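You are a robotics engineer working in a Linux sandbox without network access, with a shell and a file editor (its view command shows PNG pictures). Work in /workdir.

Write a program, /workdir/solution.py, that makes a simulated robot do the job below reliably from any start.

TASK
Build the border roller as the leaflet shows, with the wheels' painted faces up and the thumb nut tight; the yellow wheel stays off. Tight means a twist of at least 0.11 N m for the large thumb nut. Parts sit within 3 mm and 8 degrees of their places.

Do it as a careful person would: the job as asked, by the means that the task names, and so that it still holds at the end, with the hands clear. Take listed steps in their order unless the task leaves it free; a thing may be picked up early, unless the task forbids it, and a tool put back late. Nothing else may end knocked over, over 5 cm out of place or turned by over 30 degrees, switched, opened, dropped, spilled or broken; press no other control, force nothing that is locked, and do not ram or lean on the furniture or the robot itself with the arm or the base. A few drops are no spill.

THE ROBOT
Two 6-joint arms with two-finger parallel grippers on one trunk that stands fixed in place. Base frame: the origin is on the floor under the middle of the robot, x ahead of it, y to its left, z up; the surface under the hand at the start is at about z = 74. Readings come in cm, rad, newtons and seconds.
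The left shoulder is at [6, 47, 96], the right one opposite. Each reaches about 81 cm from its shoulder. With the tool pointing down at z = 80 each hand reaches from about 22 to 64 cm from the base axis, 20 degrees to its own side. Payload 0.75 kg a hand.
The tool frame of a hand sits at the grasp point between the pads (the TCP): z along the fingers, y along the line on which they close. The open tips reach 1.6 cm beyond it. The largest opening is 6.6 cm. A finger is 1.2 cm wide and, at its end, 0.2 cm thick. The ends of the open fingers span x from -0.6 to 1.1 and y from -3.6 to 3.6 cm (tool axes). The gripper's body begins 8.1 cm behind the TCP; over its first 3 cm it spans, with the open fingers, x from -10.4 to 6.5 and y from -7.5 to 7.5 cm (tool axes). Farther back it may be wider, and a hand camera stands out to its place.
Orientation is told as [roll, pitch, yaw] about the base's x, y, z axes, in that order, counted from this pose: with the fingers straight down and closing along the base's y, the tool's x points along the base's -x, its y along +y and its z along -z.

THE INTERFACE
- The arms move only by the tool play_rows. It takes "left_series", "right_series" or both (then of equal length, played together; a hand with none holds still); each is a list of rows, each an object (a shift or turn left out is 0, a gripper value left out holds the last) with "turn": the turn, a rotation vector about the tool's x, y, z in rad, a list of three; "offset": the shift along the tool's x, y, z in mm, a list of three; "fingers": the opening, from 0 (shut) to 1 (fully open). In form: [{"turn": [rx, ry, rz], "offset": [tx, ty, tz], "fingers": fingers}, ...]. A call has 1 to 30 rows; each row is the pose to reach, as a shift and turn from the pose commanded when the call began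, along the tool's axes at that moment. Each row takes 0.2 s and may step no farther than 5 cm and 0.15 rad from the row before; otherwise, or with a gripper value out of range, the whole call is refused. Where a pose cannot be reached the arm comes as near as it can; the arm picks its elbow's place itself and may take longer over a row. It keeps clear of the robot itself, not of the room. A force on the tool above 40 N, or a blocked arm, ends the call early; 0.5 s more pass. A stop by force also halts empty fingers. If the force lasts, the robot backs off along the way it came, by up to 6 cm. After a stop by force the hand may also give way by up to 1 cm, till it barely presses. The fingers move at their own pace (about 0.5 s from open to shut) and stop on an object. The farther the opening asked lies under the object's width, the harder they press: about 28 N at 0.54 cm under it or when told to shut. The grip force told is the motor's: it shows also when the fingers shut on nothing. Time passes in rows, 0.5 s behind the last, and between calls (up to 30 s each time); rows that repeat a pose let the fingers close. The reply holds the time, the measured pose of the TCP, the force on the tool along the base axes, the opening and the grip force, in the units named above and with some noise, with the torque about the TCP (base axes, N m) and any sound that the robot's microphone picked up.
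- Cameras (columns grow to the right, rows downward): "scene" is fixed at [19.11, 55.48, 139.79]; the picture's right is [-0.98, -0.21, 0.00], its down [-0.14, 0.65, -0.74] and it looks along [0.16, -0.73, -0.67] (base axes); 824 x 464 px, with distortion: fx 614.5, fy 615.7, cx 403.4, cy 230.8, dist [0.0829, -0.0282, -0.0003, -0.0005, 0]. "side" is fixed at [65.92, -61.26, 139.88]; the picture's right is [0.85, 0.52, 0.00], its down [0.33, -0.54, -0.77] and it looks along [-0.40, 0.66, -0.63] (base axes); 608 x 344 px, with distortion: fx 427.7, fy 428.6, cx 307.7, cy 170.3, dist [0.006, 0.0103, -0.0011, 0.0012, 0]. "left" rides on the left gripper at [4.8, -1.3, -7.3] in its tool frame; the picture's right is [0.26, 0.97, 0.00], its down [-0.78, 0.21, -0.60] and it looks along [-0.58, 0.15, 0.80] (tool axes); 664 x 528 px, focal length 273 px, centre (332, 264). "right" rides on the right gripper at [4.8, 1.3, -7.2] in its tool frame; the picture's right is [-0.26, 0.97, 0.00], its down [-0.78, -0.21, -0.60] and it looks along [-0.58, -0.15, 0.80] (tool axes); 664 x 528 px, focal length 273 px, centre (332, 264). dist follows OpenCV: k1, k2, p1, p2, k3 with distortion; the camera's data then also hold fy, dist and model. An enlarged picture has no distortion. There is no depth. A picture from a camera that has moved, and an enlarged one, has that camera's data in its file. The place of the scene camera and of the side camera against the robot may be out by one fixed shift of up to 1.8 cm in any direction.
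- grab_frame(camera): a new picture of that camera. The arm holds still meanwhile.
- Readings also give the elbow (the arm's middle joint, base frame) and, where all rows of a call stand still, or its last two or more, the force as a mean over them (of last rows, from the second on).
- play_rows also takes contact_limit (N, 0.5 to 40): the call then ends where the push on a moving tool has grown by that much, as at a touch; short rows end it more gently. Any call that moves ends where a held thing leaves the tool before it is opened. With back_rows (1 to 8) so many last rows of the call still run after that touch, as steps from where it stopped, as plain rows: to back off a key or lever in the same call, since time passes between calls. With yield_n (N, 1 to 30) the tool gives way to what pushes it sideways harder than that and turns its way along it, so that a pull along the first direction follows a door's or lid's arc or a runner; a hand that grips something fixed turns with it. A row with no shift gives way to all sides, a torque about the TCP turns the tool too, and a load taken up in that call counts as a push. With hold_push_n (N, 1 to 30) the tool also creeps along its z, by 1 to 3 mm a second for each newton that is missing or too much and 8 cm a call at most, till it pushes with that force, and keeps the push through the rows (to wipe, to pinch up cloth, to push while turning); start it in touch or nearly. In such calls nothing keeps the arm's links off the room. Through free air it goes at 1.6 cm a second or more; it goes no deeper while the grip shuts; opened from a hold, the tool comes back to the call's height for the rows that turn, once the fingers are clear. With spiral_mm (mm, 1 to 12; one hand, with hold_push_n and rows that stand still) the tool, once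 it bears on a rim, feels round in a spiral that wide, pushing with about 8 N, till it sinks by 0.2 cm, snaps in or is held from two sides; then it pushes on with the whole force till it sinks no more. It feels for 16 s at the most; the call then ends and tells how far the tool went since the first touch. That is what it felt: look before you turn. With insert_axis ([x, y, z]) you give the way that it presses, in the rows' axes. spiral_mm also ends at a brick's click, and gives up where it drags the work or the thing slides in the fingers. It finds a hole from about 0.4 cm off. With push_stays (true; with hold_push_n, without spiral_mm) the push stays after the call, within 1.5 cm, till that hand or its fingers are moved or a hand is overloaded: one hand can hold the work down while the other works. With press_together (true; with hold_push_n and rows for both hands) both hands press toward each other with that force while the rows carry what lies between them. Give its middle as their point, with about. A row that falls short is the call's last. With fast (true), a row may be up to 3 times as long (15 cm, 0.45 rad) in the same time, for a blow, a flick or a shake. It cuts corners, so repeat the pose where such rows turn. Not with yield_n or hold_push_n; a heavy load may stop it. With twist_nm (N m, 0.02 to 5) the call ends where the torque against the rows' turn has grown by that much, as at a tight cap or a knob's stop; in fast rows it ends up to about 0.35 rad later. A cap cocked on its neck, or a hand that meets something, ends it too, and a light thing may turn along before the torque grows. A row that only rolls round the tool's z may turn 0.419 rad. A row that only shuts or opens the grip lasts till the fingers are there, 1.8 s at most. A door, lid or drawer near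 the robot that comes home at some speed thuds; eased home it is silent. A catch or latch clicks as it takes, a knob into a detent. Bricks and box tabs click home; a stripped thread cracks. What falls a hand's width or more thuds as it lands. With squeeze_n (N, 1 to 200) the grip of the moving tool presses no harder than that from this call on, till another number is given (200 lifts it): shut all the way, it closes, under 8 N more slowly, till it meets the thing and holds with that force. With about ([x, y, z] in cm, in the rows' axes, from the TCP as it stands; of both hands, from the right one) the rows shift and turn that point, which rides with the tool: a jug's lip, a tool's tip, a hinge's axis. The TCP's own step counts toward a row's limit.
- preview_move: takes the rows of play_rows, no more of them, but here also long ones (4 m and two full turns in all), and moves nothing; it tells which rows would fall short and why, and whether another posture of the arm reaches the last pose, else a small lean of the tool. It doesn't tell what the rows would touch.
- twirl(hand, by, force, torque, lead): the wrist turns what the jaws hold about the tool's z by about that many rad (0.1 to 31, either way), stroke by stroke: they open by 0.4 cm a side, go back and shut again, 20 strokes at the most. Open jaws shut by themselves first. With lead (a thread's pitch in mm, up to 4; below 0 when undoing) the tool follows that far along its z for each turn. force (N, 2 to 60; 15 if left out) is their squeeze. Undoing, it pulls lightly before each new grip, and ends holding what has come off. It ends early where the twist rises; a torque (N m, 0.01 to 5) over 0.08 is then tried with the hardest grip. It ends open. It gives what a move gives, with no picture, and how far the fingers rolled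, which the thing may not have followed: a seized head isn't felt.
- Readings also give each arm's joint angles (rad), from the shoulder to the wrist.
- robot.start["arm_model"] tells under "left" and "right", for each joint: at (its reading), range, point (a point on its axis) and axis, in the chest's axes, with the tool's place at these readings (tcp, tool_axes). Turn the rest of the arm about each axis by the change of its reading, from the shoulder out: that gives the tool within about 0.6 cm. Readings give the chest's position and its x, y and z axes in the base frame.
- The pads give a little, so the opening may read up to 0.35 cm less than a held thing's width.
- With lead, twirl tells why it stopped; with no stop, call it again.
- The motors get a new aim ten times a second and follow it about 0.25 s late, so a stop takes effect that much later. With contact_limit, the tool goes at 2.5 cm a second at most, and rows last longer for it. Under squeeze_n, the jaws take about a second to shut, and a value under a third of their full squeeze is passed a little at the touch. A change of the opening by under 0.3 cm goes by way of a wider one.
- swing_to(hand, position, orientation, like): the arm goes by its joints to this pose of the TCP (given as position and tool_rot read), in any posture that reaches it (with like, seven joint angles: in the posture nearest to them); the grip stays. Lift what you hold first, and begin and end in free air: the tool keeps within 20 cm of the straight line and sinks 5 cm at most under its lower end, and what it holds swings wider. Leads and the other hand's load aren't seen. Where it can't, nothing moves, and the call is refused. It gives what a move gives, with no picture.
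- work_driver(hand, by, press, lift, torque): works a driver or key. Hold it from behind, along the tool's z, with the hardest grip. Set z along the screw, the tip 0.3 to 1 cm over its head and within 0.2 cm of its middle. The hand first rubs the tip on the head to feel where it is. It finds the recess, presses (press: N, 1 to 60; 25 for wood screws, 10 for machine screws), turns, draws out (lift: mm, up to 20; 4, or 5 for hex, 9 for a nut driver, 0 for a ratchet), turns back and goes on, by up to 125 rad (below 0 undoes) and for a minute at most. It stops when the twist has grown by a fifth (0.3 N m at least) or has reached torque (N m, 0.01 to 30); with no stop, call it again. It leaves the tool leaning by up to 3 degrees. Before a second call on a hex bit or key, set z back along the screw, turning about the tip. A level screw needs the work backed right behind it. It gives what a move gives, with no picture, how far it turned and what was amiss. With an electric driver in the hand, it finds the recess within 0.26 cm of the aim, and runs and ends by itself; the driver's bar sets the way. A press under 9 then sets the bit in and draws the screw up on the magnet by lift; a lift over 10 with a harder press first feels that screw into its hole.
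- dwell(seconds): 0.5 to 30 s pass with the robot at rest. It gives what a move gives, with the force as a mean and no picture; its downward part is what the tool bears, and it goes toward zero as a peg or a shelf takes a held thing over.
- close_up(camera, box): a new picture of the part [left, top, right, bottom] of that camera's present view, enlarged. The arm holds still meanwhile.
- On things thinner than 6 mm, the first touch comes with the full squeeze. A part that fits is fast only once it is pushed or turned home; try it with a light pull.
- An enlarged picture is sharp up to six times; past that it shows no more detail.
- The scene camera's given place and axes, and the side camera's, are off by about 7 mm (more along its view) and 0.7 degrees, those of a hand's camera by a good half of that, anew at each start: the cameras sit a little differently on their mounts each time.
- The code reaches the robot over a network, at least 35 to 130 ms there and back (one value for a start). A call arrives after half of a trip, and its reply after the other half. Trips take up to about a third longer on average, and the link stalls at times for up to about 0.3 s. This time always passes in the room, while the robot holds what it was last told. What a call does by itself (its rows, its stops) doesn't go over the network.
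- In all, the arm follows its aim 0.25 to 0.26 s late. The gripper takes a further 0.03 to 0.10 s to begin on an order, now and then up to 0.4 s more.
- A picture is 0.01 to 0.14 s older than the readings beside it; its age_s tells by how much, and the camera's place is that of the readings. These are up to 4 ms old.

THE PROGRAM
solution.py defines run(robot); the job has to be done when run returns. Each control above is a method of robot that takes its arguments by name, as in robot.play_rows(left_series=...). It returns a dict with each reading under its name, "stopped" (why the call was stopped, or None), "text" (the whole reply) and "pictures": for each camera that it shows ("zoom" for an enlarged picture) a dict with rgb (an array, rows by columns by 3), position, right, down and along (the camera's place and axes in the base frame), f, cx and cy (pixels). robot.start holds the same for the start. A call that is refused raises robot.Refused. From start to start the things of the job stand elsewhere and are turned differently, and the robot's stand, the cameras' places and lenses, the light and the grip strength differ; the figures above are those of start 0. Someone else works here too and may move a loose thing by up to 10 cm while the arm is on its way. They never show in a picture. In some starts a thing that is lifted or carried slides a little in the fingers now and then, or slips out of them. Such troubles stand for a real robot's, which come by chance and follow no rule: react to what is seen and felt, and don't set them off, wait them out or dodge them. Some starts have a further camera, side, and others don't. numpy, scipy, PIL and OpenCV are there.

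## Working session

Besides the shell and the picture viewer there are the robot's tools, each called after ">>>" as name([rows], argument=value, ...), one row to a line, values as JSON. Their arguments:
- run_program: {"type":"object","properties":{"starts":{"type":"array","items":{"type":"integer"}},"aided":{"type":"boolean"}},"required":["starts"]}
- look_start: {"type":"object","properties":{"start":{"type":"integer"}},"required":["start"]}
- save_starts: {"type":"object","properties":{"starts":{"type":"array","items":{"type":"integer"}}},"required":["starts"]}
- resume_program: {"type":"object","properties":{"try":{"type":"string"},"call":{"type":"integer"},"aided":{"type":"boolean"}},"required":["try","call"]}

Start 0 reads:
clock: 0.0
left_position: [28.1, 7.33, 104.59]
left_tool_rot: [0.014, 0.005, -0.002]
left_ft_force: [-0.6, 1.2, -0.1]
left_moment: [-0.05, 0.02, -0.01]
left_grip_width: 6.62
left_grasp_force: 0.1
left_joint angles: [1.063, 0.347, 0.0, 1.145, 0.0, 1.665, 1.061]
left_elbow: [13.87, 33.48, 122.26]
right_position: [26.4, -12.05, 107.26]
right_tool_rot: [-0.008, 0.005, 0.004]
right_ft_force: [-0.3, 0.0, 0.0]
right_moment: [0.02, -0.01, 0.01]
right_grip_width: 6.59
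right_grasp_force: 0.1
right_joint angles: [1.042, 0.164, 0.0, 1.319, 0.0, 1.669, 1.038]
right_elbow: [11.33, -37.91, 124.65]
chest position: [-0.01, -0.0, 96.0]
chest axes: [[1.0, 0.0, 0.0], [0.0, 1.0, 0.0], [0.0, 0.0, 1.0]]
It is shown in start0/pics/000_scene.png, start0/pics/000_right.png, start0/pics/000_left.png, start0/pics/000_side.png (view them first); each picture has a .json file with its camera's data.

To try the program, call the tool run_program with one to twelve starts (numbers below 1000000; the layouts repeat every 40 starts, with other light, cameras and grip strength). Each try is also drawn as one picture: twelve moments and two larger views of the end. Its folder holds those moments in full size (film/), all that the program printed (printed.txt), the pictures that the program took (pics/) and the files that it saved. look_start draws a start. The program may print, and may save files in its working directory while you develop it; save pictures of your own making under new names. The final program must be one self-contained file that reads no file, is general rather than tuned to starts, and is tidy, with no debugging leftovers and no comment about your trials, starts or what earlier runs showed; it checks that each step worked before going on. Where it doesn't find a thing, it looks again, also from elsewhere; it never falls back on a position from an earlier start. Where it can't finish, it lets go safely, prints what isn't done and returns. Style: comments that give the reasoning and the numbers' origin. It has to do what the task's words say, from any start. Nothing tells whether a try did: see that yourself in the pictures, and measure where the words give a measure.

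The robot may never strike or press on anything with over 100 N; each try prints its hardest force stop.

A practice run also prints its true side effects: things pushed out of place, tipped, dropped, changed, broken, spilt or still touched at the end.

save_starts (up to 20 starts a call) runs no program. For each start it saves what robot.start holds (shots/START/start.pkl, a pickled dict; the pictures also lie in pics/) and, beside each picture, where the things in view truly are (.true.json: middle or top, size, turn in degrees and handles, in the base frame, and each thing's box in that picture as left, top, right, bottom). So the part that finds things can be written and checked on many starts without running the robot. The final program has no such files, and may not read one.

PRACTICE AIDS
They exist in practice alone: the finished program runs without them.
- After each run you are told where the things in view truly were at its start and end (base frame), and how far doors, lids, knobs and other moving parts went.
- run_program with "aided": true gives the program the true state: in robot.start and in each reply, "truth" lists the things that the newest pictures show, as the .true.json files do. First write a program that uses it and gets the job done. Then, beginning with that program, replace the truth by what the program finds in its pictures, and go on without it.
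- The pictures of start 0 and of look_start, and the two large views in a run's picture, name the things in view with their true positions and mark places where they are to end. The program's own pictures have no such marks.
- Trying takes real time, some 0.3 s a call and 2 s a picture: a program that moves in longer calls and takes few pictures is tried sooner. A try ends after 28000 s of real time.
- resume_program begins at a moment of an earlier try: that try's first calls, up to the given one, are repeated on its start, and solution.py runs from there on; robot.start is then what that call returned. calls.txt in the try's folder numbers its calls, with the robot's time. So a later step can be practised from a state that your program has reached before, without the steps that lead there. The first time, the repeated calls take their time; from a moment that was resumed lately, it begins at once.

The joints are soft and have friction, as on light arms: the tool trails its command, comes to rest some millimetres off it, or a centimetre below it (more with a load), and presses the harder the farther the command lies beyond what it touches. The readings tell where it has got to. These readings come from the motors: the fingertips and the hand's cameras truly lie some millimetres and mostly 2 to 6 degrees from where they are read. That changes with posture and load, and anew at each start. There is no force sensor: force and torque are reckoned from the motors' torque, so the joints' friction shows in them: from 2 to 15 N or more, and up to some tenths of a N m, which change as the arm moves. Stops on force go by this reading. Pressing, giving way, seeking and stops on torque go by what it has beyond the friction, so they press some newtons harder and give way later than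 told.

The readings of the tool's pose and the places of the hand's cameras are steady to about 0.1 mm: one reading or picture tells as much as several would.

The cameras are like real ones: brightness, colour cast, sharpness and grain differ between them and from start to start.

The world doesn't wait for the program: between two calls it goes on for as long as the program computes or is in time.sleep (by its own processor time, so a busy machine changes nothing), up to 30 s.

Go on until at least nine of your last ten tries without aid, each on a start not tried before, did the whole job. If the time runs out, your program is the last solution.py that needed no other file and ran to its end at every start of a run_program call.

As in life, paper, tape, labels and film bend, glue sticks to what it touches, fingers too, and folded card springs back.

```bash
cd /workdir; ls -laR . | head -50; cat start0/pics/*.json; nproc; free -g; python3 -V; python3 -c "import cv2,scipy,numpy;print(cv2.__version__,scipy.__version__,numpy.__version__)"
```

```text
.:
total 16
drwxr-xr-x  4 agent agent 4096 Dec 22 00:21 .
drwxr-xr-x 22 root  root  4096 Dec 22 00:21 ..
drwxr-xr-x  2 agent agent 4096 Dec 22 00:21 pics
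drwxr-xr-x  3 agent agent 4096 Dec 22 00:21 start0

./pics:
total 8
drwxr-xr-x 2 agent agent 4096 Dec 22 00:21 .
drwxr-xr-x 4 agent agent 4096 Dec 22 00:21 ..

./start0:
total 12
drwxr-xr-x 3 agent agent 4096 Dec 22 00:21 .
drwxr-xr-x 4 agent agent 4096 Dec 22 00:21 ..
drwxr-xr-x 2 agent agent 4096 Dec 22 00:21 pics

./start0/pics:
total 1680
drwxr-xr-x 2 agent agent   4096 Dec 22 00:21 .
drwxr-xr-x 3 agent agent   4096 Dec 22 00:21 ..
-rw-r--r-- 1 agent agent    195 Jan  1  1970 000_left.json
-rw-r--r-- 1 agent agent 458032 Jan  1  1970 000_left.png
-rw-r--r-- 1 agent agent    198 Jan  1  1970 000_right.json
-rw-r--r-- 1 agent agent 424271 Jan  1  1970 000_right.png
-rw-r--r-- 1 agent agent    275 Jan  1  1970 000_scene.json
-rw-r--r-- 1 agent agent 478184 Jan  1  1970 000_scene.png
-rw-r--r-- 1 agent agent    270 Jan  1  1970 000_side.json
-rw-r--r-- 1 agent agent 331678 Jan  1  1970 000_side.png
{"position": [23.28, 5.98, 111.96], "right": [-0.2555, 0.9667, 0.0144], "down": [0.7793, 0.1972, 0.5948], "along": [0.5722, 0.1632, -0.8038], "f": 272.7, "cx": 332.0, "cy": 264.0, "age_s": 0.019}{"position": [21.64, -10.82, 114.45], "right": [0.2528, 0.9674, -0.0091], "down": [0.7791, -0.1979, 0.5948], "along": [0.5737, -0.1576, -0.8038], "f": 272.7, "cx": 332.0, "cy": 264.0, "age_s": 0.03}{"position": [19.11, 55.48, 139.79], "right": [-0.9773, -0.212, 0.0], "down": [-0.1416, 0.6529, -0.7441], "along": [0.1577, -0.7272, -0.6681], "f": 614.5, "cx": 403.4, "cy": 230.8, "fy": 615.7, "dist": [0.0829, -0.0282, -0.0003, -0.0005, 0], "model": "radial", "age_s": 0.05}{"position": [65.92, -61.26, 139.88], "right": [0.853, 0.5219, 0.0], "down": [0.3306, -0.5403, -0.7738], "along": [-0.4039, 0.66, -0.6335], "f": 427.7, "cx": 307.7, "cy": 170.3, "fy": 428.6, "dist": [0.006, 0.0103, -0.0011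, 0.0012, 0], "model": "radial", "age_s": 0.024}2
               total        used        free      shared  buff/cache   available
Mem:               3           0           3           0           0           3
Swap:              0           0           0
Python 3.13.15
4.12.0 1.16.1 2.3.5
```

View /workdir/start0/pics/000_scene.png

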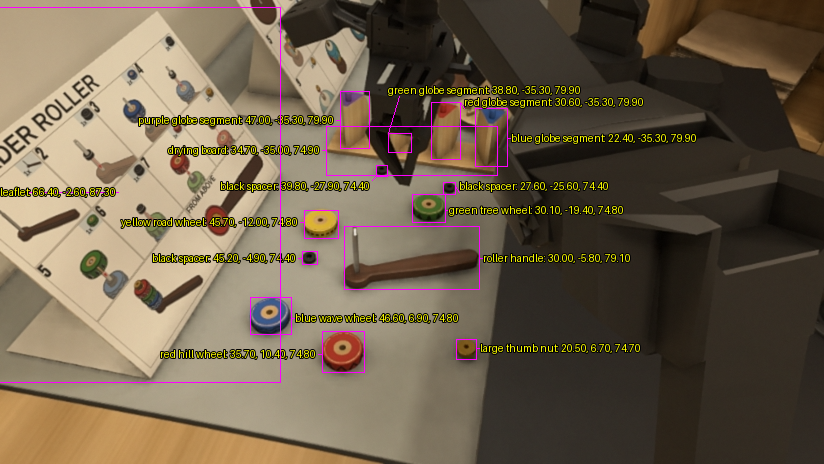

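View /workdir/start0/pics/000_right.png

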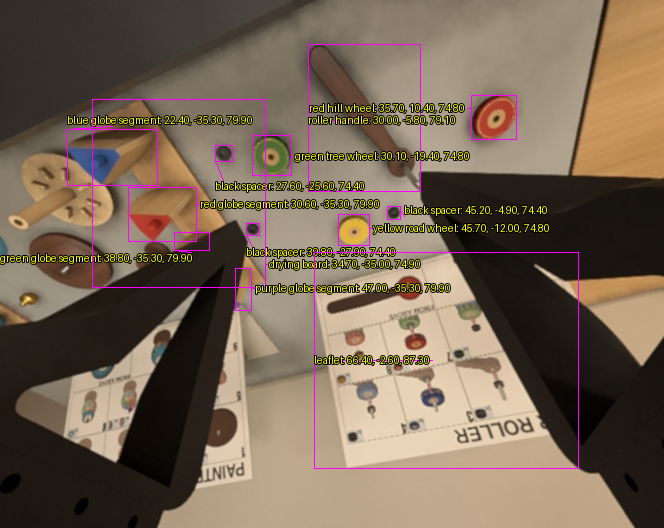

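View /workdir/start0/pics/000_left.png

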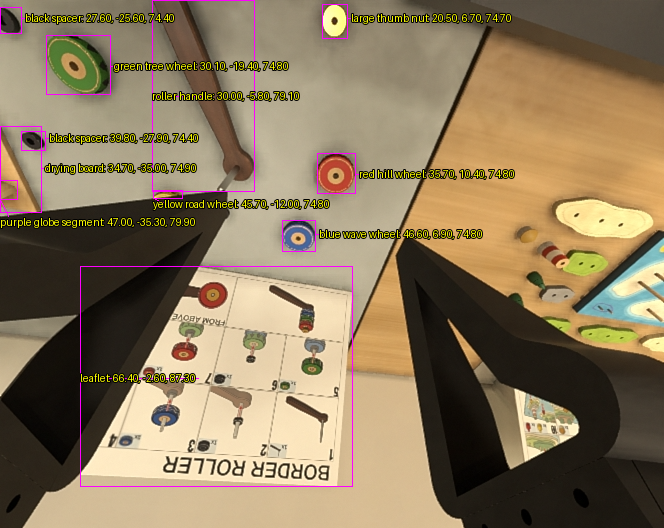

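View /workdir/start0/pics/000_side.png

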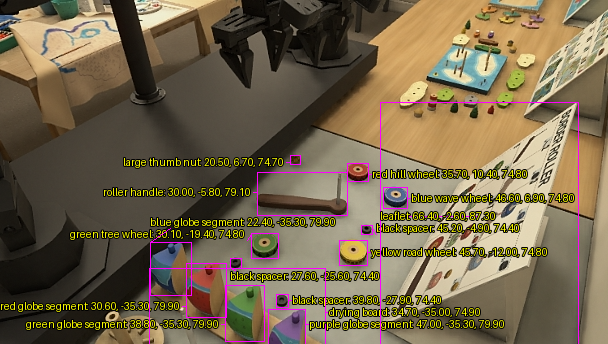

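>>> save_starts(starts=[0,1,2,3,4,5,6,7,8,9,10,11,12,13,14,15,16,17,18,19])

```text
shots/0: start.pkl, pics/000_scene.true.json, pics/000_right.true.json, pics/000_left.true.json, pics/000_side.true.json
shots/1: start.pkl, pics/000_scene.true.json, pics/000_right.true.json, pics/000_left.true.json, pics/000_side.true.json
shots/2: start.pkl, pics/000_scene.true.json, pics/000_right.true.json, pics/000_left.true.json, pics/000_side.true.json
shots/3: start.pkl, pics/000_scene.true.json, pics/000_right.true.json, pics/000_left.true.json, pics/000_side.true.json
shots/4: start.pkl, pics/000_scene.true.json, pics/000_right.true.json, pics/000_left.true.json, pics/000_side.true.json
shots/5: start.pkl, pics/000_scene.true.json, pics/000_right.true.json, pics/000_left.true.json, pics/000_side.true.json
shots/6: start.pkl, pics/000_scene.true.json, pics/000_right.true.json, pics/000_left.true.json, pics/000_side.true.json
shots/7: start.pkl, pics/000_scene.true.json, pics/000_right.true.json, pics/000_left.true.json, pics/000_side.true.json
shots/8: start.pkl, pics/000_scene.true.json, pics/000_right.true.json, pics/000_left.true.json, pics/000_side.true.json
shots/9: start.pkl, pics/000_scene.true.json, pics/000_right.true.json, pics/000_left.true.json, pics/000_side.true.json
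shots/10: start.pkl, pics/000_scene.true.json, pics/000_right.true.json, pics/000_left.true.json, pics/000_side.true.json
shots/11: start.pkl, pics/000_scene.true.json, pics/000_right.true.json, pics/000_left.true.json, pics/000_side.true.json
shots/12: start.pkl, pics/000_scene.true.json, pics/000_right.true.json, pics/000_left.true.json, pics/000_side.true.json
shots/13: start.pkl, pics/000_scene.true.json, pics/000_right.true.json, pics/000_left.true.json, pics/000_side.true.json
shots/14: start.pkl, pics/000_scene.true.json, pics/000_right.true.json, pics/000_left.true.json, pics/000_side.true.json
shots/15: start.pkl, pics/000_scene.true.json, pics/000_right.true.json, pics/000_left.true.json, pics/000_side.true.json
shots/16: start.pkl, pics/000_scene.true.json, pics/000_right.true.json, pics/000_left.true.json, pics/000_side.true.json
shots/17: start.pkl, pics/000_scene.true.json, pics/000_right.true.json, pics/000_left.true.json, pics/000_side.true.json
shots/18: start.pkl, pics/000_scene.true.json, pics/000_right.true.json, pics/000_left.true.json, pics/000_side.true.json
shots/19: start.pkl, pics/000_scene.true.json, pics/000_right.true.json, pics/000_left.true.json, pics/000_side.true.json
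```

```bash
cd /workdir; ls -R shots | head -40; cat shots/0/pics/*scene*.true.json
```

```text
shots:
0
1
10
11
12
13
14
15
16
17
18
19
2
3
4
5
6
7
8
9

shots/0:
pics
start.pkl

shots/0/pics:
000_left.json
000_left.png
000_left.true.json
000_right.json
000_right.png
000_right.true.json
000_scene.json
000_scene.png
000_scene.true.json
000_side.json
000_side.png
000_side.true.json

{"time_s": 0.0, "things": [{"name": "roller handle", "centre": [30.0, -5.8, 79.1], "size": [19.7, 3.8, 10.3], "yaw": -156.0, "tilt": 0, "foot_top_z": [74.0, 84.3], "box": [344, 226, 479, 289]}, {"name": "black spacer", "centre": [45.2, -4.9, 74.4], "size": [2.0, 2.0, 0.8], "yaw": -81.0, "tilt": 0, "foot_top_z": [74.0, 74.8], "box": [302, 251, 317, 264]}, {"name": "blue wave wheel", "centre": [46.6, 6.9, 74.8], "size": [5.2, 5.2, 1.6], "yaw": -94.0, "tilt": 0, "foot_top_z": [74.0, 75.6], "box": [250, 297, 291, 334]}, {"name": "black spacer", "centre": [39.8, -27.9, 74.4], "size": [2.0, 2.0, 0.8], "yaw": 20.0, "tilt": 0, "foot_top_z": [74.0, 74.8], "box": [376, 165, 387, 176]}, {"name": "green tree wheel", "centre": [30.1, -19.4, 74.8], "size": [5.2, 5.2, 1.6], "yaw": 174.0, "tilt": 0, "foot_top_z": [74.0, 75.6], "box": [412, 194, 445, 222]}, {"name": "black spacer", "centre": [27.6, -25.6, 74.4], "size": [2.0, 2.0, 0.8], "yaw": 26.0, "tilt": 0, "foot_top_z": [74.0, 74.8], "box": [443, 182, 455, 194]}, {"name": "red hill wheel", "centre": [35.7, 10.4, 74.8], "size": [5.2, 5.2, 1.6], "yaw": -150.0, "tilt": 0, "foot_top_z": [74.0, 75.6], "box": [322, 331, 364, 372]}, {"name": "large thumb nut", "centre": [20.5, 6.7, 74.7], "size": [2.5, 2.5, 1.4], "yaw": 47.0, "tilt": 0, "foot_top_z": [74.0, 75.4], "box": [456, 339, 476, 359]}, {"name": "blue globe segment", "centre": [22.4, -35.3, 79.9], "size":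 [6.0, 5.3, 10.0], "yaw": -90.0, "tilt": 0, "foot_top_z": [74.9, 84.9], "box": [475, 108, 507, 166]}, {"name": "red globe segment", "centre": [30.6, -35.3, 79.9], "size": [6.0, 5.3, 10.0], "yaw": -90.0, "tilt": 0, "foot_top_z": [74.9, 84.9], "box": [431, 102, 460, 159]}, {"name": "yellow road wheel", "centre": [45.7, -12.0, 74.8], "size": [5.2, 5.2, 1.6], "yaw": -129.0, "tilt": 0, "foot_top_z": [74.0, 75.6], "box": [304, 210, 338, 238]}, {"name": "green globe segment", "centre": [38.8, -35.3, 79.9], "size": [6.0, 5.3, 10.0], "yaw": -90.0, "tilt": 0, "foot_top_z": [74.9, 84.9], "box": [388, 133, 411, 152]}, {"name": "drying board", "centre": [34.7, -35.0, 74.9], "size": [7.5, 32.0, 1.8], "yaw": -90.0, "tilt": 0, "foot_top_z": [74.0, 75.8], "box": [326, 126, 497, 175]}, {"name": "purple globe segment", "centre": [47.0, -35.3, 79.9], "size": [6.0, 5.3, 10.0], "yaw": -90.0, "tilt": 0, "foot_top_z": [74.9, 84.9], "box": [340, 91, 369, 148]}, {"name": "leaflet", "centre": [66.4, -2.6, 87.3], "size": [42.0, 19.3, 26.5], "yaw": -91.0, "tilt": 0, "foot_top_z": [74.0, 100.5], "box": [-30, 7, 280, 382]}]}
```

>>> save_starts(starts=[20,21,22,23,24,25,26,27,28,29,30,31,32,33,34,35,36,37,38,39])

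```text
shots/20: start.pkl, pics/000_scene.true.json, pics/000_right.true.json, pics/000_left.true.json, pics/000_side.true.json
shots/21: start.pkl, pics/000_scene.true.json, pics/000_right.true.json, pics/000_left.true.json, pics/000_side.true.json
shots/22: start.pkl, pics/000_scene.true.json, pics/000_right.true.json, pics/000_left.true.json, pics/000_side.true.json
shots/23: start.pkl, pics/000_scene.true.json, pics/000_right.true.json, pics/000_left.true.json, pics/000_side.true.json
shots/24: start.pkl, pics/000_scene.true.json, pics/000_right.true.json, pics/000_left.true.json, pics/000_side.true.json
shots/25: start.pkl, pics/000_scene.true.json, pics/000_right.true.json, pics/000_left.true.json, pics/000_side.true.json
shots/26: start.pkl, pics/000_scene.true.json, pics/000_right.true.json, pics/000_left.true.json, pics/000_side.true.json
shots/27: start.pkl, pics/000_scene.true.json, pics/000_right.true.json, pics/000_left.true.json, pics/000_side.true.json
shots/28: start.pkl, pics/000_scene.true.json, pics/000_right.true.json, pics/000_left.true.json, pics/000_side.true.json
shots/29: start.pkl, pics/000_scene.true.json, pics/000_right.true.json, pics/000_left.true.json, pics/000_side.true.json
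shots/30: start.pkl, pics/000_scene.true.json, pics/000_right.true.json, pics/000_left.true.json, pics/000_side.true.json
shots/31: start.pkl, pics/000_scene.true.json, pics/000_right.true.json, pics/000_left.true.json, pics/000_side.true.json
shots/32: start.pkl, pics/000_scene.true.json, pics/000_right.true.json, pics/000_left.true.json, pics/000_side.true.json
shots/33: start.pkl, pics/000_scene.true.json, pics/000_right.true.json, pics/000_left.true.json, pics/000_side.true.json
shots/34: start.pkl, pics/000_scene.true.json, pics/000_right.true.json, pics/000_left.true.json, pics/000_side.true.json
shots/35: start.pkl, pics/000_scene.true.json, pics/000_right.true.json, pics/000_left.true.json, pics/000_side.true.json
shots/36: start.pkl, pics/000_scene.true.json, pics/000_right.true.json, pics/000_left.true.json, pics/000_side.true.json
shots/37: start.pkl, pics/000_scene.true.json, pics/000_right.true.json, pics/000_left.true.json, pics/000_side.true.json
shots/38: start.pkl, pics/000_scene.true.json, pics/000_right.true.json, pics/000_left.true.json, pics/000_side.true.json
shots/39: start.pkl, pics/000_scene.true.json, pics/000_right.true.json, pics/000_left.true.json, pics/000_side.true.json
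```

```bash
cd /workdir; python3 -c "
import pickle,json,glob
d=pickle.load(open('shots/0/start.pkl','rb'))
for k,v in d.items():
    if k=='pictures':
        for c,p in v.items(): print(c,{a:(b if a!='rgb' else b.shape) for a,b in p.items()})
    else: print(k,':',v)
"
mkdir -p dev; python3 -c "
from PIL import Image
import numpy as np
for c,(w,h) in (('scene',(618,348)),):
  for k in range(2):
    M=Image.new('RGB',(w*3,h*4))
    for i in range(12):
        s=k*12+i
        if s>=20: break
        M.paste(Image.open(f'/workdir/shots/{s}/pics/000_{c}.png').resize((w,h)),((i%3)*w,(i//3)*h))
    M.save(f'/workdir/dev/m_{c}{k}.png')
"
```

```text
stopped : None
text : clock: 0.0
left_position: [28.1, 7.33, 104.59]
left_tool_rot: [0.014, 0.005, -0.002]
left_ft_force: [-0.6, 1.2, -0.1]
left_moment: [-0.05, 0.02, -0.01]
left_grip_width: 6.62
left_grasp_force: 0.1
left_joint angles: [1.063, 0.347, 0.0, 1.145, 0.0, 1.665, 1.061]
left_elbow: [13.87, 33.48, 122.26]
right_position: [26.4, -12.05, 107.26]
right_tool_rot: [-0.008, 0.005, 0.004]
right_ft_force: [-0.3, 0.0, 0.0]
right_moment: [0.02, -0.01, 0.01]
right_grip_width: 6.59
right_grasp_force: 0.1
right_joint angles: [1.042, 0.164, 0.0, 1.319, 0.0, 1.669, 1.038]
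right_elbow: [11.33, -37.91, 124.65]
chest position: [-0.01, -0.0, 96.0]
chest axes: [[1.0, 0.0, 0.0], [0.0, 1.0, 0.0], [0.0, 0.0, 1.0]]
clock : 0.0
left_position : [28.1, 7.33, 104.59]
left_tool_rot : [0.014, 0.005, -0.002]
left_ft_force : [-0.6, 1.2, -0.1]
left_moment : [-0.05, 0.02, -0.01]
left_grip_width : 6.62
left_grasp_force : 0.1
left_joint angles : [1.063, 0.347, 0.0, 1.145, 0.0, 1.665, 1.061]
left_elbow : [13.87, 33.48, 122.26]
right_position : [26.4, -12.05, 107.26]
right_tool_rot : [-0.008, 0.005, 0.004]
right_ft_force : [-0.3, 0.0, 0.0]
right_moment : [0.02, -0.01, 0.01]
right_grip_width : 6.59
right_grasp_force : 0.1
right_joint angles : [1.042, 0.164, 0.0, 1.319, 0.0, 1.669, 1.038]
right_elbow : [11.33, -37.91, 124.65]
chest position : [-0.01, -0.0, 96.0]
chest axes : [[1.0, 0.0, 0.0], [0.0, 1.0, 0.0], [0.0, 0.0, 1.0]]
scene {'position': array([ 19.11,  55.48, 139.79]), 'right': array([-0.9773, -0.212 ,  0.    ]), 'down': array([-0.1416,  0.6529, -0.7441]), 'along': array([ 0.1577, -0.7272, -0.6681]), 'f': 614.5, 'cx': 403.4, 'cy': 230.8, 'fy': 615.7, 'dist': array([ 0.0829, -0.0282, -0.0003, -0.0005,  0.    ]), 'model': 'radial', 'age_s': 0.05, 'rgb': (464, 824, 3)}
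right {'position': array([ 21.64, -10.82, 114.45]), 'right': array([ 0.2528,  0.9674, -0.0091]), 'down': array([ 0.7791, -0.1979,  0.5948]), 'along': array([ 0.5737, -0.1576, -0.8038]), 'f': 272.7, 'cx': 332.0, 'cy': 264.0, 'age_s': 0.03, 'rgb': (528, 664, 3)}
left {'position': array([ 23.28,   5.98, 111.96]), 'right': array([-0.2555,  0.9667,  0.0144]), 'down': array([0.7793, 0.1972, 0.5948]), 'along': array([ 0.5722,  0.1632, -0.8038]), 'f': 272.7, 'cx': 332.0, 'cy': 264.0, 'age_s': 0.019, 'rgb': (528, 664, 3)}
side {'position': array([ 65.92, -61.26, 139.88]), 'right': array([0.853 , 0.5219, 0.    ]), 'down': array([ 0.3306, -0.5403, -0.7738]), 'along': array([-0.4039,  0.66  , -0.6335]), 'f': 427.7, 'cx': 307.7, 'cy': 170.3, 'fy': 428.6, 'dist': array([ 0.006 ,  0.0103, -0.0011,  0.0012,  0.    ]), 'model': 'radial', 'age_s': 0.024, 'rgb': (344, 608, 3)}
arm_model : {'left': {'at': [1.06308, 0.34662, 0.0, 1.14476, -0.00035, 1.66522, 1.06133], 'range': [[-3.05433, 3.05433], [-1.81514, 1.22173], [0.0, 0.0], [0.03491, 3.10669], [-3.05433, 3.05433], [-1.8326, 2.19911], [-3.05433, 3.05433]], 'point': [[6.0, 47.0, -4.81], [6.0, 47.0, 0.0], [6.0, 47.0, 0.0], [13.68, 33.2, 26.19], [23.37, 15.78, 27.78], [28.22, 7.07, 28.58], [28.15, 7.21, 18.1]], 'axis': [[0.0, 0.0, -1.0], [0.8738, 0.4862, 0.0], [0.0, 0.0, 0.0], [0.8738, 0.4862, 0.0], [-0.4847, 0.8711, -0.0794], [0.8738, 0.4863, 0.0004], [0.0069, -0.0132, 0.9999]], 'slides': [False, False, False, False, False, False, False], 'tcp': [28.09, 7.33, 8.6], 'tool_axes': [[-1.0, 0.0009, 0.0061], [0.001, 0.9999, 0.0132], [-0.0061, 0.0132, -0.9999]]}, 'right': {'at': [1.04283, 0.16389, 0.0, 1.31982, 0.0007, 1.66801, 1.03934], 'range': [[-3.05433, 3.05433], [-1.81514, 1.22173], [0.0, 0.0], [0.03491, 3.10669], [-3.05433, 3.05433], [-1.8326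, 2.19911], [-3.05433, 3.05433]], 'point': [[6.0, -47.0, -4.8], [6.0, -47.0, 0.0], [6.0, -47.0, 0.0], [11.43, -37.7, 28.63], [21.46, -20.48, 30.36], [26.48, -11.88, 31.23], [26.42, -11.97, 20.76]], 'axis': [[0.0, 0.0, 1.0], [-0.8638, 0.5038, 0.0], [0.0, 0.0, 0.0], [-0.8638, 0.5038, 0.0], [0.5019, 0.8606, 0.0869], [-0.8639, 0.5037, 0.0007], [-0.0057, -0.0084, -0.9999]], 'slides': [False, False, False, False, False, False, False], 'tcp': [26.38, -12.05, 11.26], 'tool_axes': [[-1.0, -0.0028, 0.005], [-0.0028, 1.0, -0.0084], [-0.0049, -0.0084, -1.0]]}}
```

View /workdir/dev/m_scene0.png

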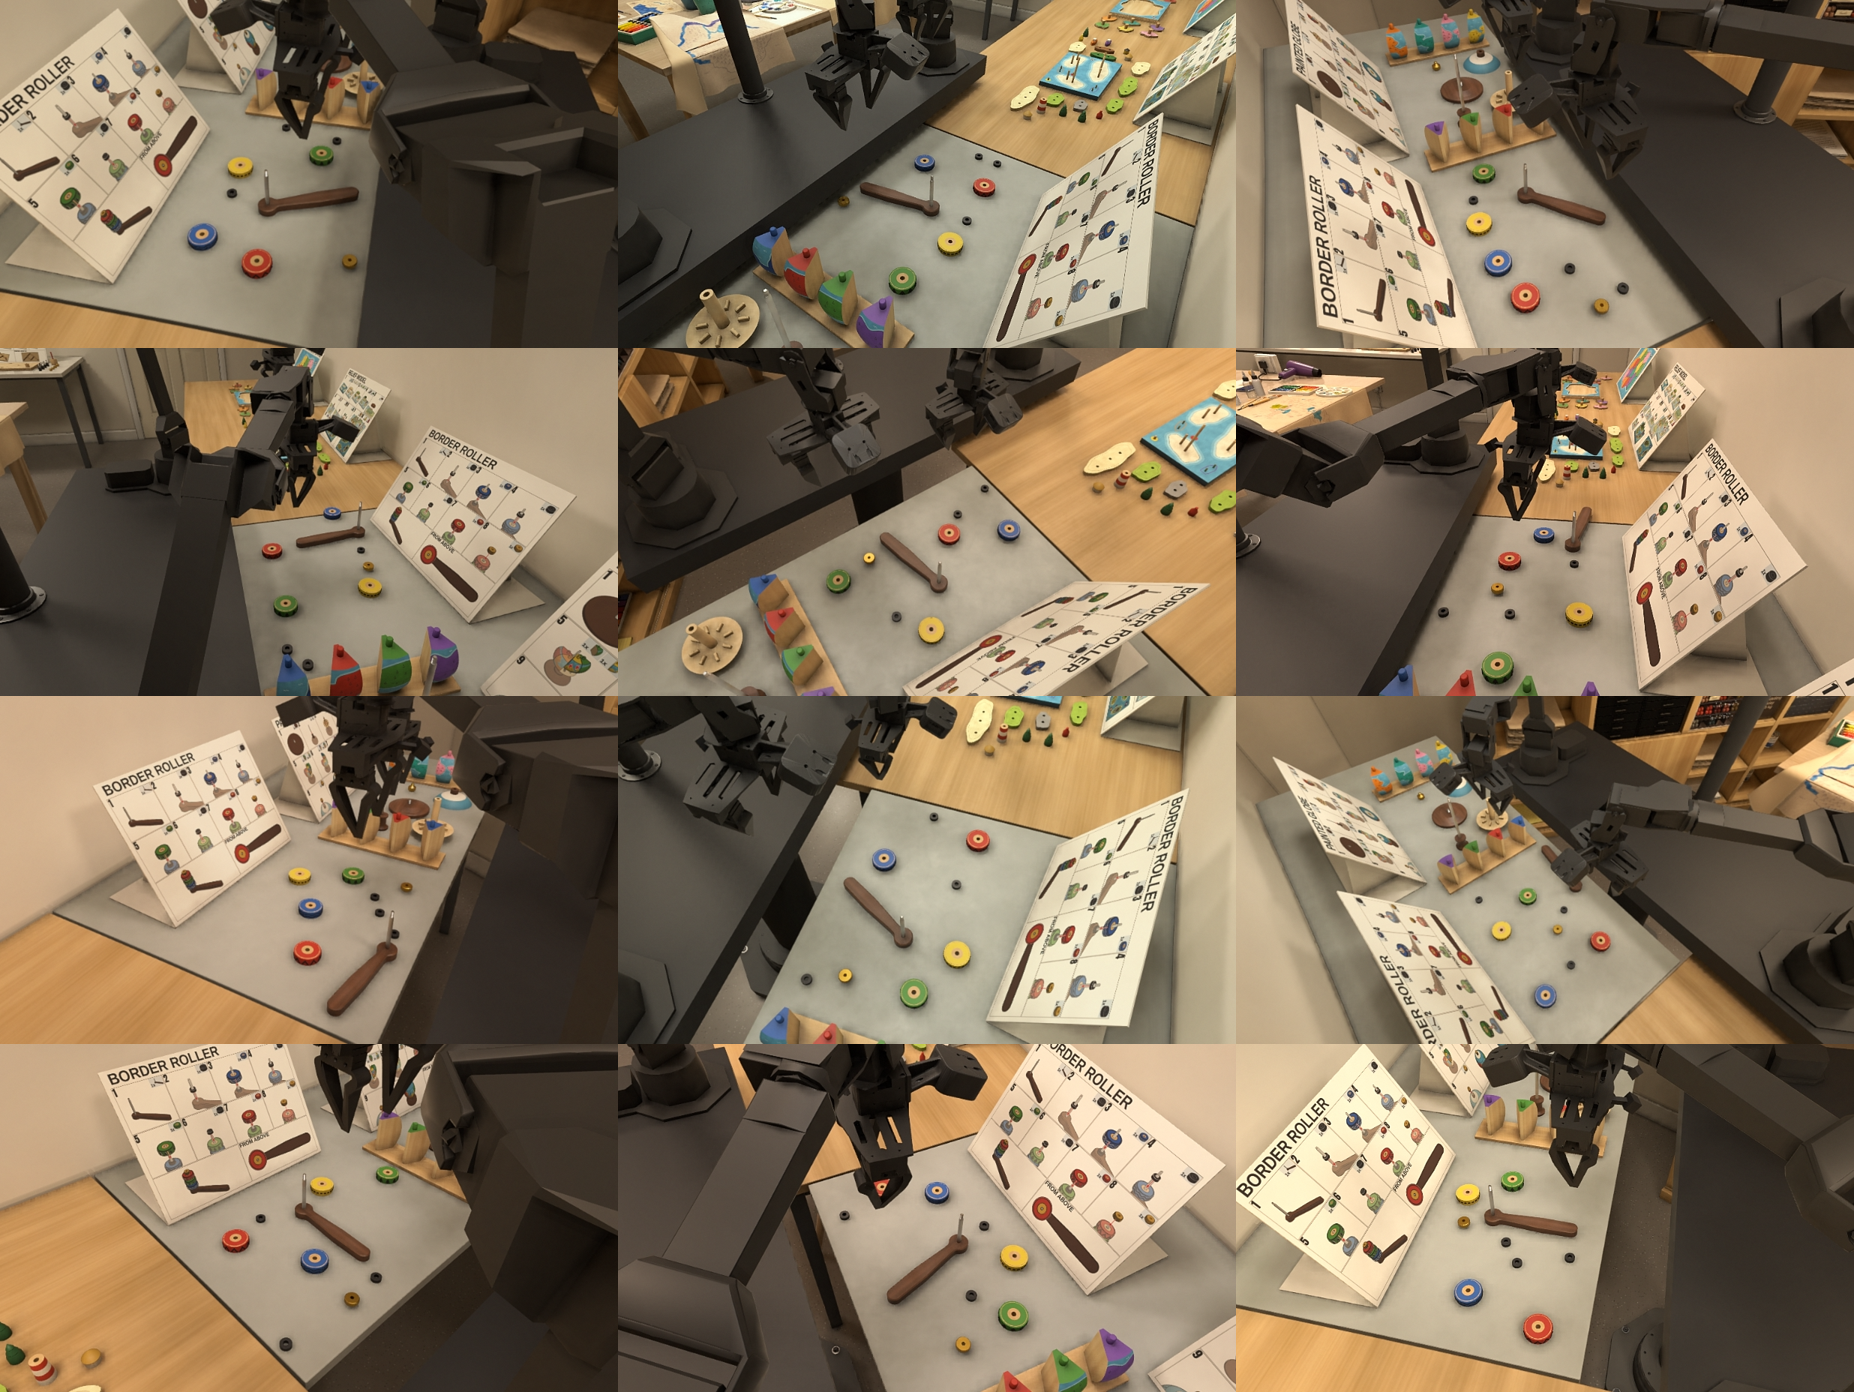

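```bash
cd /workdir; cat > dev/util.py <<'E'
import pickle,json,glob,numpy as np
def truth(s):
    T={}
    out=[]
    for f in sorted(glob.glob(f'/workdir/shots/{s}/pics/*.true.json')):
        for t in json.load(open(f))['things']:
            k=(t['name'],tuple(t['centre']))
            if k not in T: T[k]=t; out.append(t)
    return out
def start(s): return pickle.load(open(f'/workdir/shots/{s}/start.pkl','rb'))
E
python3 -c "
import sys;sys.path.insert(0,'dev')
from util import *
for s in range(40):
    T=truth(s);d=start(s)
    print(s,list(d['pictures']),[p['rgb'].shape[:2] for p in d['pictures'].values()],d['pictures']['scene']['position'])
    print('    ',' | '.join(t['name'].replace('black ','').replace(' wheel','')+' %.0f,%.0f'%tuple(t['centre'][:2])+(' y%d'%t['yaw']+' z%.1f'%t['foot_top_z'][0] if 'handle' in t['name'] or 'leaflet' in t['name'] else '')+(' T%d'%t['tilt'] if t['tilt'] else '') for t in sorted(T,key=lambda t:t['name']) if any(k in t['name'] for k in ['wheel','spacer','nut','handle','leaflet'])))
import collections
c=collections.Counter((t['name'],tuple(t['size'])) for s in range(40) for t in truth(s))
for k in sorted(c): print(k,c[k])
"
```

```text
0 ['scene', 'right', 'left', 'side'] [(464, 824), (528, 664), (528, 664), (344, 608)] [ 19.11  55.48 139.79]
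     spacer 45,-5 | spacer 40,-28 | spacer 28,-26 | blue wave 47,7 | green tree 30,-19 | large thumb nut 20,7 | leaflet 66,-3 y-91 z74.0 | red hill 36,10 | roller handle 30,-6 y-156 z74.0 | yellow road 46,-12
1 ['scene', 'right', 'left', 'side'] [(464, 824), (528, 664), (528, 664), (344, 608)] [ 69.78 -53.66 138.27]
     spacer 36,22 | spacer 42,22 | spacer 45,1 | blue wave 27,12 | green tree 43,-19 | large thumb nut 20,-10 | red hill 43,12 | roller handle 29,-2 y-168 z74.0 | yellow road 46,-7
2 ['scene', 'right', 'left', 'side'] [(464, 824), (528, 664), (528, 664), (344, 608)] [ 57.02  53.11 143.86]
     spacer 34,15 | spacer 27,22 | spacer 45,-9 | blue wave 45,8 | green tree 40,-15 | large thumb nut 32,24 | leaflet 64,3 y-90 z74.0 | red hill 43,17 | roller handle 28,0 y133 z74.0 | yellow road 46,-2
3 ['scene', 'right', 'left', 'side'] [(464, 824), (528, 664), (528, 664), (344, 608)] [ 14.57 -62.16 132.19]
     spacer 27,-18 | spacer 49,12 | spacer 24,-14 | blue wave 48,31 | green tree 26,-3 | large thumb nut 48,5 | leaflet 69,6 y-85 z74.0 | red hill 27,17 | roller handle 44,19 y-175 z74.0 | yellow road 46,-2
4 ['scene', 'right', 'left', 'side'] [(464, 824), (528, 664), (528, 664), (344, 608)] [ 78.13 -33.68 153.4 ]
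     spacer 33,15 | spacer 36,5 | spacer 49,-21 | blue wave 46,11 | green tree 36,-27 | large thumb nut 35,-19 | leaflet 72,-7 y-94 z74.0 | red hill 39,-1 | roller handle 40,-12 y-167 z74.0 | yellow road 56,-17
5 ['scene', 'right', 'left', 'side'] [(464, 824), (528, 664), (528, 664), (344, 608)] [ 44.42 -56.74 130.25]
     spacer 33,-3 | spacer 44,14 | spacer 20,-4 | blue wave 37,24 | green tree 33,-15 | large thumb nut 29,3 | leaflet 65,4 y-91 z74.0 | red hill 30,13 | roller handle 45,28 y78 z74.0 | yellow road 46,-2
6 ['scene', 'right', 'left', 'side'] [(464, 824), (528, 664), (528, 664), (344, 608)] [ 13.47  65.47 134.48]
     spacer 30,-4 | spacer 35,-9 | spacer 38,-13 | blue wave 48,-3 | green tree 45,-18 | large thumb nut 33,-20 | red hill 42,10 | roller handle 31,10 y79 z74.0 | yellow road 56,-12
7 ['scene', 'right', 'left', 'side'] [(464, 824), (528, 664), (528, 664), (344, 608)] [ 58.92 -50.26 158.7 ]
     spacer 51,-2 | spacer 42,14 | spacer 30,-30 | blue wave 35,-1 | green tree 50,-27 | large thumb nut 37,-27 | red hill 53,10 | roller handle 38,-13 y151 z74.0 | yellow road 56,-17
8 ['scene', 'right', 'left', 'side'] [(464, 824), (528, 664), (528, 664), (344, 608)] [ 67.31  30.33 155.67]
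     spacer 42,11 | spacer 33,-2 | spacer 50,-19 | blue wave 52,13 | green tree 39,-11 | large thumb nut 39,2 | red hill 32,12 | roller handle 25,-13 y-97 z74.0 | yellow road 51,-7
9 ['scene', 'right', 'left', 'side'] [(464, 824), (528, 664), (528, 664), (344, 608)] [  6.75  62.23 136.54]
     spacer 35,15 | spacer 36,36 | spacer 62,20 | blue wave 46,20 | green tree 54,-11 | large thumb nut 35,22 | red hill 60,28 | roller handle 49,12 y178 z74.0 | yellow road 61,3
10 ['scene', 'right', 'left', 'side'] [(464, 824), (528, 664), (528, 664), (344, 608)] [ 18.74 -54.49 149.92]
     spacer 29,6 | spacer 45,-21 | spacer 54,-8 | blue wave 49,4 | green tree 49,-27 | large thumb nut 39,-28 | leaflet 72,-7 y-86 z74.0 | red hill 39,9 | roller handle 40,-13 y-160 z74.0 | yellow road 56,-17
11 ['scene', 'right', 'left', 'side'] [(464, 824), (528, 664), (528, 664), (344, 608)] [ 28.39  67.87 149.04]
     spacer 46,18 | spacer 36,14 | spacer 49,14 | blue wave 52,27 | green tree 52,-3 | large thumb nut 59,11 | red hill 38,31 | roller handle 45,8 y-179 z74.0 | yellow road 61,3
12 ['scene', 'right', 'left', 'side'] [(464, 824), (528, 664), (528, 664), (344, 608)] [-12.92 -45.97 181.61]
     spacer 32,26 | spacer 29,16 | spacer 27,-16 | blue wave 53,12 | green tree 38,-13 | large thumb nut 40,25 | red hill 50,21 | roller handle 34,2 y-143 z74.0 | yellow road 51,-2
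13 ['scene', 'right', 'left', 'side'] [(464, 824), (528, 664), (528, 664), (344, 608)] [ 70.33  36.61 157.19]
     spacer 46,13 | spacer 34,15 | spacer 35,-21 | blue wave 56,20 | green tree 28,-10 | large thumb nut 29,21 | red hill 49,2 | roller handle 34,3 y-10 z74.0 | yellow road 51,-7
14 ['scene', 'right', 'left', 'side'] [(464, 824), (528, 664), (528, 664), (344, 608)] [ 22.96 -69.46 142.78]
     spacer 36,9 | spacer 49,5 | spacer 45,-18 | blue wave 59,13 | green tree 34,-16 | large thumb nut 44,7 | red hill 32,17 | roller handle 46,-4 y-168 z74.0 | yellow road 56,-12
15 ['scene', 'right', 'left', 'side'] [(464, 824), (528, 664), (528, 664), (344, 608)] [ 26.9  -64.46 133.45]
     spacer 48,5 | spacer 46,11 | spacer 52,18 | blue wave 60,20 | green tree 49,-6 | large thumb nut 35,-16 | red hill 57,9 | roller handle 38,-1 y-75 z74.0 | yellow road 61,-7
16 ['scene', 'right', 'left', 'side'] [(464, 824), (528, 664), (528, 664), (344, 608)] [  7.25 -65.32 132.03]
     spacer 31,-22 | spacer 32,6 | spacer 34,-17 | blue wave 57,10 | green tree 45,-20 | large thumb nut 33,-27 | red hill 40,8 | roller handle 42,-6 y-152 z74.0 | yellow road 56,-12
17 ['scene', 'right', 'left', 'side'] [(464, 824), (528, 664), (528, 664), (344, 608)] [ 18.61  75.11 138.46]
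     spacer 37,14 | spacer 23,19 | spacer 28,19 | blue wave 37,25 | green tree 48,-10 | large thumb nut 30,-10 | leaflet 67,4 y-94 z74.0 | red hill 50,31 | roller handle 31,5 y-159 z74.0 | yellow road 46,3
18 ['scene', 'right', 'left', 'side'] [(464, 824), (528, 664), (528, 664), (344, 608)] [ 67.01  23.51 157.08]
     spacer 20,-19 | spacer 29,-21 | spacer 29,-26 | blue wave 46,-3 | green tree 35,7 | large thumb nut 36,14 | leaflet 67,-7 y-100 z74.0 | red hill 47,14 | roller handle 28,-5 y-165 z74.0 | yellow road 46,-12
19 ['scene', 'right', 'left', 'side'] [(464, 824), (528, 664), (528, 664), (344, 608)] [  8.04  67.03 139.48]
     spacer 32,-12 | spacer 31,9 | spacer 46,5 | blue wave 54,7 | green tree 40,-15 | large thumb nut 36,11 | red hill 25,19 | roller handle 32,-3 y-160 z74.0 | yellow road 51,-7
20 ['scene', 'right', 'left', 'side'] [(464, 824), (528, 664), (528, 664), (344, 608)] [ 31.45 -54.3  146.11]
     spacer 41,14 | spacer 49,19 | spacer 40,-6 | blue wave 56,14 | green tree 32,-10 | large thumb nut 48,30 | red hill 29,29 | roller handle 32,4 y151 z74.0 | yellow road 51,3
21 ['scene', 'right', 'left', 'side'] [(464, 824), (528, 664), (528, 664), (344, 608)] [ 40.41  73.86 139.12]
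     spacer 51,-17 | spacer 42,-5 | spacer 41,-9 | blue wave 54,25 | green tree 58,8 | large thumb nut 40,19 | red hill 33,13 | roller handle 38,2 y-170 z74.0 | yellow road 56,-2
22 ['scene', 'right', 'left', 'side'] [(464, 824), (528, 664), (528, 664), (344, 608)] [ -6.82 -35.24 153.55]
     spacer 21,13 | spacer 45,18 | spacer 38,7 | blue wave 48,-1 | green tree 28,-16 | large thumb nut 31,18 | leaflet 65,-6 y-93 z74.0 | red hill 28,8 | roller handle 32,-4 y-155 z74.0 | yellow road 46,-12
23 ['scene', 'right', 'left', 'side'] [(464, 824), (528, 664), (528, 664), (344, 608)] [ 20.67  61.98 143.98]
     spacer 35,24 | spacer 50,17 | spacer 28,0 | blue wave 38,14 | green tree 48,6 | large thumb nut 24,-16 | leaflet 65,2 y-95 z74.0 | red hill 26,17 | roller handle 35,-5 y-107 z74.0 | yellow road 46,-7
24 ['scene', 'right', 'left', 'side'] [(464, 824), (528, 664), (528, 664), (344, 608)] [ 65.64  58.65 144.26]
     spacer 53,10 | spacer 30,14 | spacer 28,20 | blue wave 38,17 | green tree 40,-12 | large thumb nut 37,-6 | leaflet 67,2 y-87 z74.0 | red hill 43,27 | roller handle 29,3 y-161 z74.0 | yellow road 46,-2
25 ['scene', 'right', 'left', 'side'] [(464, 824), (528, 664), (528, 664), (344, 608)] [ 13.61 -49.7  149.63]
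     spacer 38,8 | spacer 52,16 | spacer 39,-20 | blue wave 58,3 | green tree 59,12 | large thumb nut 49,8 | red hill 37,17 | roller handle 41,-1 y-165 z74.0 | yellow road 56,-7
26 ['scene', 'right', 'left', 'side'] [(464, 824), (528, 664), (528, 664), (344, 608)] [ 77.51 -27.26 152.45]
     spacer 53,-9 | spacer 47,20 | spacer 42,26 | blue wave 56,13 | green tree 43,-10 | large thumb nut 33,-10 | red hill 46,14 | roller handle 38,3 y-162 z74.0 | yellow road 56,-2
27 ['scene', 'right', 'left', 'side'] [(464, 824), (528, 664), (528, 664), (344, 608)] [ 50.16  55.16 148.86]
     spacer 48,2 | spacer 41,4 | spacer 27,-10 | blue wave 36,-9 | green tree 28,-17 | large thumb nut 19,-10 | leaflet 64,-5 y-86 z74.0 | red hill 24,13 | roller handle 34,12 y89 z74.0 | yellow road 46,-12
28 ['scene', 'right', 'left', 'side'] [(464, 824), (528, 664), (528, 664), (344, 608)] [ 68.78 -40.   142.11]
     spacer 50,13 | spacer 31,17 | spacer 31,12 | blue wave 48,29 | green tree 26,-14 | large thumb nut 39,16 | leaflet 64,10 y-89 z74.0 | red hill 30,24 | roller handle 29,2 y-148 z74.0 | yellow road 46,-2
29 ['scene', 'right', 'left', 'side'] [(464, 824), (528, 664), (528, 664), (344, 608)] [ 66.97 -45.59 148.62]
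     spacer 24,-11 | spacer 37,24 | spacer 56,3 | blue wave 34,18 | green tree 42,12 | large thumb nut 50,3 | red hill 36,-19 | roller handle 37,-1 y-141 z74.0 | yellow road 51,-7
30 ['scene', 'right', 'left', 'side'] [(464, 824), (528, 664), (528, 664), (344, 608)] [ 29.3   67.87 142.41]
     spacer 42,-2 | spacer 34,-2 | spacer 24,-23 | blue wave 47,17 | green tree 35,-15 | large thumb nut 27,4 | red hill 25,13 | roller handle 41,6 y167 z74.0 | yellow road 51,-7
31 ['scene', 'right', 'left', 'side'] [(464, 824), (528, 664), (528, 664), (344, 608)] [ -5.35  44.24 156.46]
     spacer 25,6 | spacer 21,-2 | spacer 48,-18 | blue wave 25,17 | green tree 47,14 | large thumb nut 50,4 | red hill 36,25 | roller handle 33,-10 y-101 z74.0 | yellow road 46,-7
32 ['scene', 'right', 'left', 'side'] [(464, 824), (528, 664), (528, 664), (344, 608)] [-20.02 -41.31 188.48]
     spacer 44,13 | spacer 27,-18 | spacer 50,9 | blue wave 22,16 | green tree 29,-9 | large thumb nut 24,9 | red hill 40,22 | roller handle 35,5 y-119 z74.0 | yellow road 46,-2
33 ['scene', 'right', 'left', 'side'] [(464, 824), (528, 664), (528, 664), (344, 608)] [ 58.61  52.31 146.65]
     spacer 51,-17 | spacer 63,-8 | spacer 37,-9 | blue wave 57,20 | green tree 43,-20 | large thumb nut 35,-3 | red hill 46,18 | roller handle 43,1 y-91 z74.0 | yellow road 56,-7
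34 ['scene', 'right', 'left', 'side'] [(464, 824), (528, 664), (528, 664), (344, 608)] [ 23.08  88.36 167.43]
     spacer 31,10 | spacer 43,6 | spacer 45,-18 | blue wave 54,14 | green tree 38,-10 | large thumb nut 43,20 | red hill 35,19 | roller handle 36,-1 y-172 z74.0 | yellow road 51,-7
35 ['scene', 'right', 'left', 'side'] [(464, 824), (528, 664), (528, 664), (344, 608)] [  6.88 -78.96 178.64]
     spacer 37,-24 | spacer 36,-14 | spacer 42,-26 | blue wave 33,4 | green tree 53,-28 | large thumb nut 38,-31 | red hill 50,1 | roller handle 59,4 y80 z74.0 | yellow road 56,-17
36 ['scene', 'right', 'left', 'side'] [(464, 824), (528, 664), (528, 664), (344, 608)] [ 69.57  25.53 155.56]
     spacer 20,-10 | spacer 19,15 | spacer 37,-18 | blue wave 46,2 | green tree 44,-16 | large thumb nut 20,-22 | leaflet 69,-4 y-96 z74.0 | red hill 49,16 | roller handle 31,-1 y-126 z74.0 | yellow road 46,-7
37 ['scene', 'right', 'left', 'side'] [(464, 824), (528, 664), (528, 664), (344, 608)] [ 40.81 -55.24 133.4 ]
     spacer 60,16 | spacer 41,28 | spacer 54,29 | blue wave 50,23 | green tree 40,-5 | large thumb nut 41,21 | red hill 62,32 | roller handle 46,10 y-145 z74.0 | yellow road 61,3
38 ['scene', 'right', 'left', 'side'] [(464, 824), (528, 664), (528, 664), (344, 608)] [ 27.45  98.49 149.11]
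     spacer 34,-13 | spacer 29,-18 | spacer 47,7 | blue wave 37,-5 | green tree 41,-20 | large thumb nut 29,4 | red hill 33,16 | roller handle 41,10 y-90 z74.0 | yellow road 51,-7
39 ['scene', 'right', 'left', 'side'] [(464, 824), (528, 664), (528, 664), (344, 608)] [ 76.37 -25.39 153.65]
     spacer 44,23 | spacer 38,17 | spacer 51,-0 | blue wave 28,20 | green tree 39,-16 | large thumb nut 33,11 | red hill 53,8 | roller handle 34,2 y-167 z74.0 | yellow road 51,-7
('black spacer', (2.0, 2.0, 0.8)) 120
('blue globe segment', (6.0, 5.3, 10.0)) 40
('blue wave wheel', (5.2, 5.2, 1.6)) 40
('drying board', (7.5, 32.0, 1.8)) 39
('globe pillar', (4.2, 4.2, 20.0)) 28
('green globe segment', (6.0, 5.3, 10.0)) 40
('green tree wheel', (5.2, 5.2, 1.6)) 40
('large thumb nut', (2.5, 2.5, 1.4)) 40
('leaflet', (42.0, 19.3, 26.5)) 14
('lighthouse tower', (2.6, 2.6, 4.4)) 4
('model hut', (2.6, 2.5, 2.7)) 11
('purple globe segment', (6.0, 5.3, 10.0)) 37
('red globe segment', (6.0, 5.3, 10.0)) 40
('red hill wheel', (5.2, 5.2, 1.6)) 40
('roller handle', (19.7, 3.8, 10.3)) 40
('south cap', (10.7, 10.7, 10.6)) 18
('yellow road wheel', (5.2, 5.2, 1.6)) 40
```

```bash
cd /workdir; cat > solution.py <<'E'
import numpy as np, pickle
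from PIL import Image
def proj(p,X):
    d=np.array(X,float)-p['position']
    z=d@p['along']
    return p['cx']+p['f']*(d@p['right'])/z, p['cy']+p['f']*(d@p['down'])/z
def run(robot):
    s=robot.start
    T=s['truth']
    print(type(T), T if not isinstance(T,list) else T[:3])
    y=[t for t in T if 'yellow' in t['name']][0]['centre']
    h=[t for t in T if 'handle' in t['name']][0]
    for cam in ['scene','side']:
        if cam not in s['pictures']: continue
        p=s['pictures'][cam]
        H,W=p['rgb'].shape[:2]
        pts=np.array([proj(p,[y[0]+dx,y[1]+9+dy,z]) for dx,z in ((10,74),(28,100)) for dy in (-22,22)])
        b=[max(0,pts[:,0].min()),max(0,pts[:,1].min()),min(W,pts[:,0].max()),min(H,pts[:,1].max())]
        r=robot.close_up(camera=cam,box=[int(v) for v in b])
        print(cam,b,{k:(v if k!='rgb' else v.shape) for k,v in r['pictures']['zoom'].items()})
        c=np.array(h['centre']); a=np.radians(h['yaw']); c[:2]-=8*np.array([np.cos(a),np.sin(a)])
        u,v=proj(p,c)
        r=robot.close_up(camera=cam,box=[int(u-65),int(v-50),int(u+65),int(v+50)])
        print(cam,{k:(v if k!='rgb' else v.shape) for k,v in r['pictures']['zoom'].items()})
    print(r['text'])
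E
```

```text
(no output)
```

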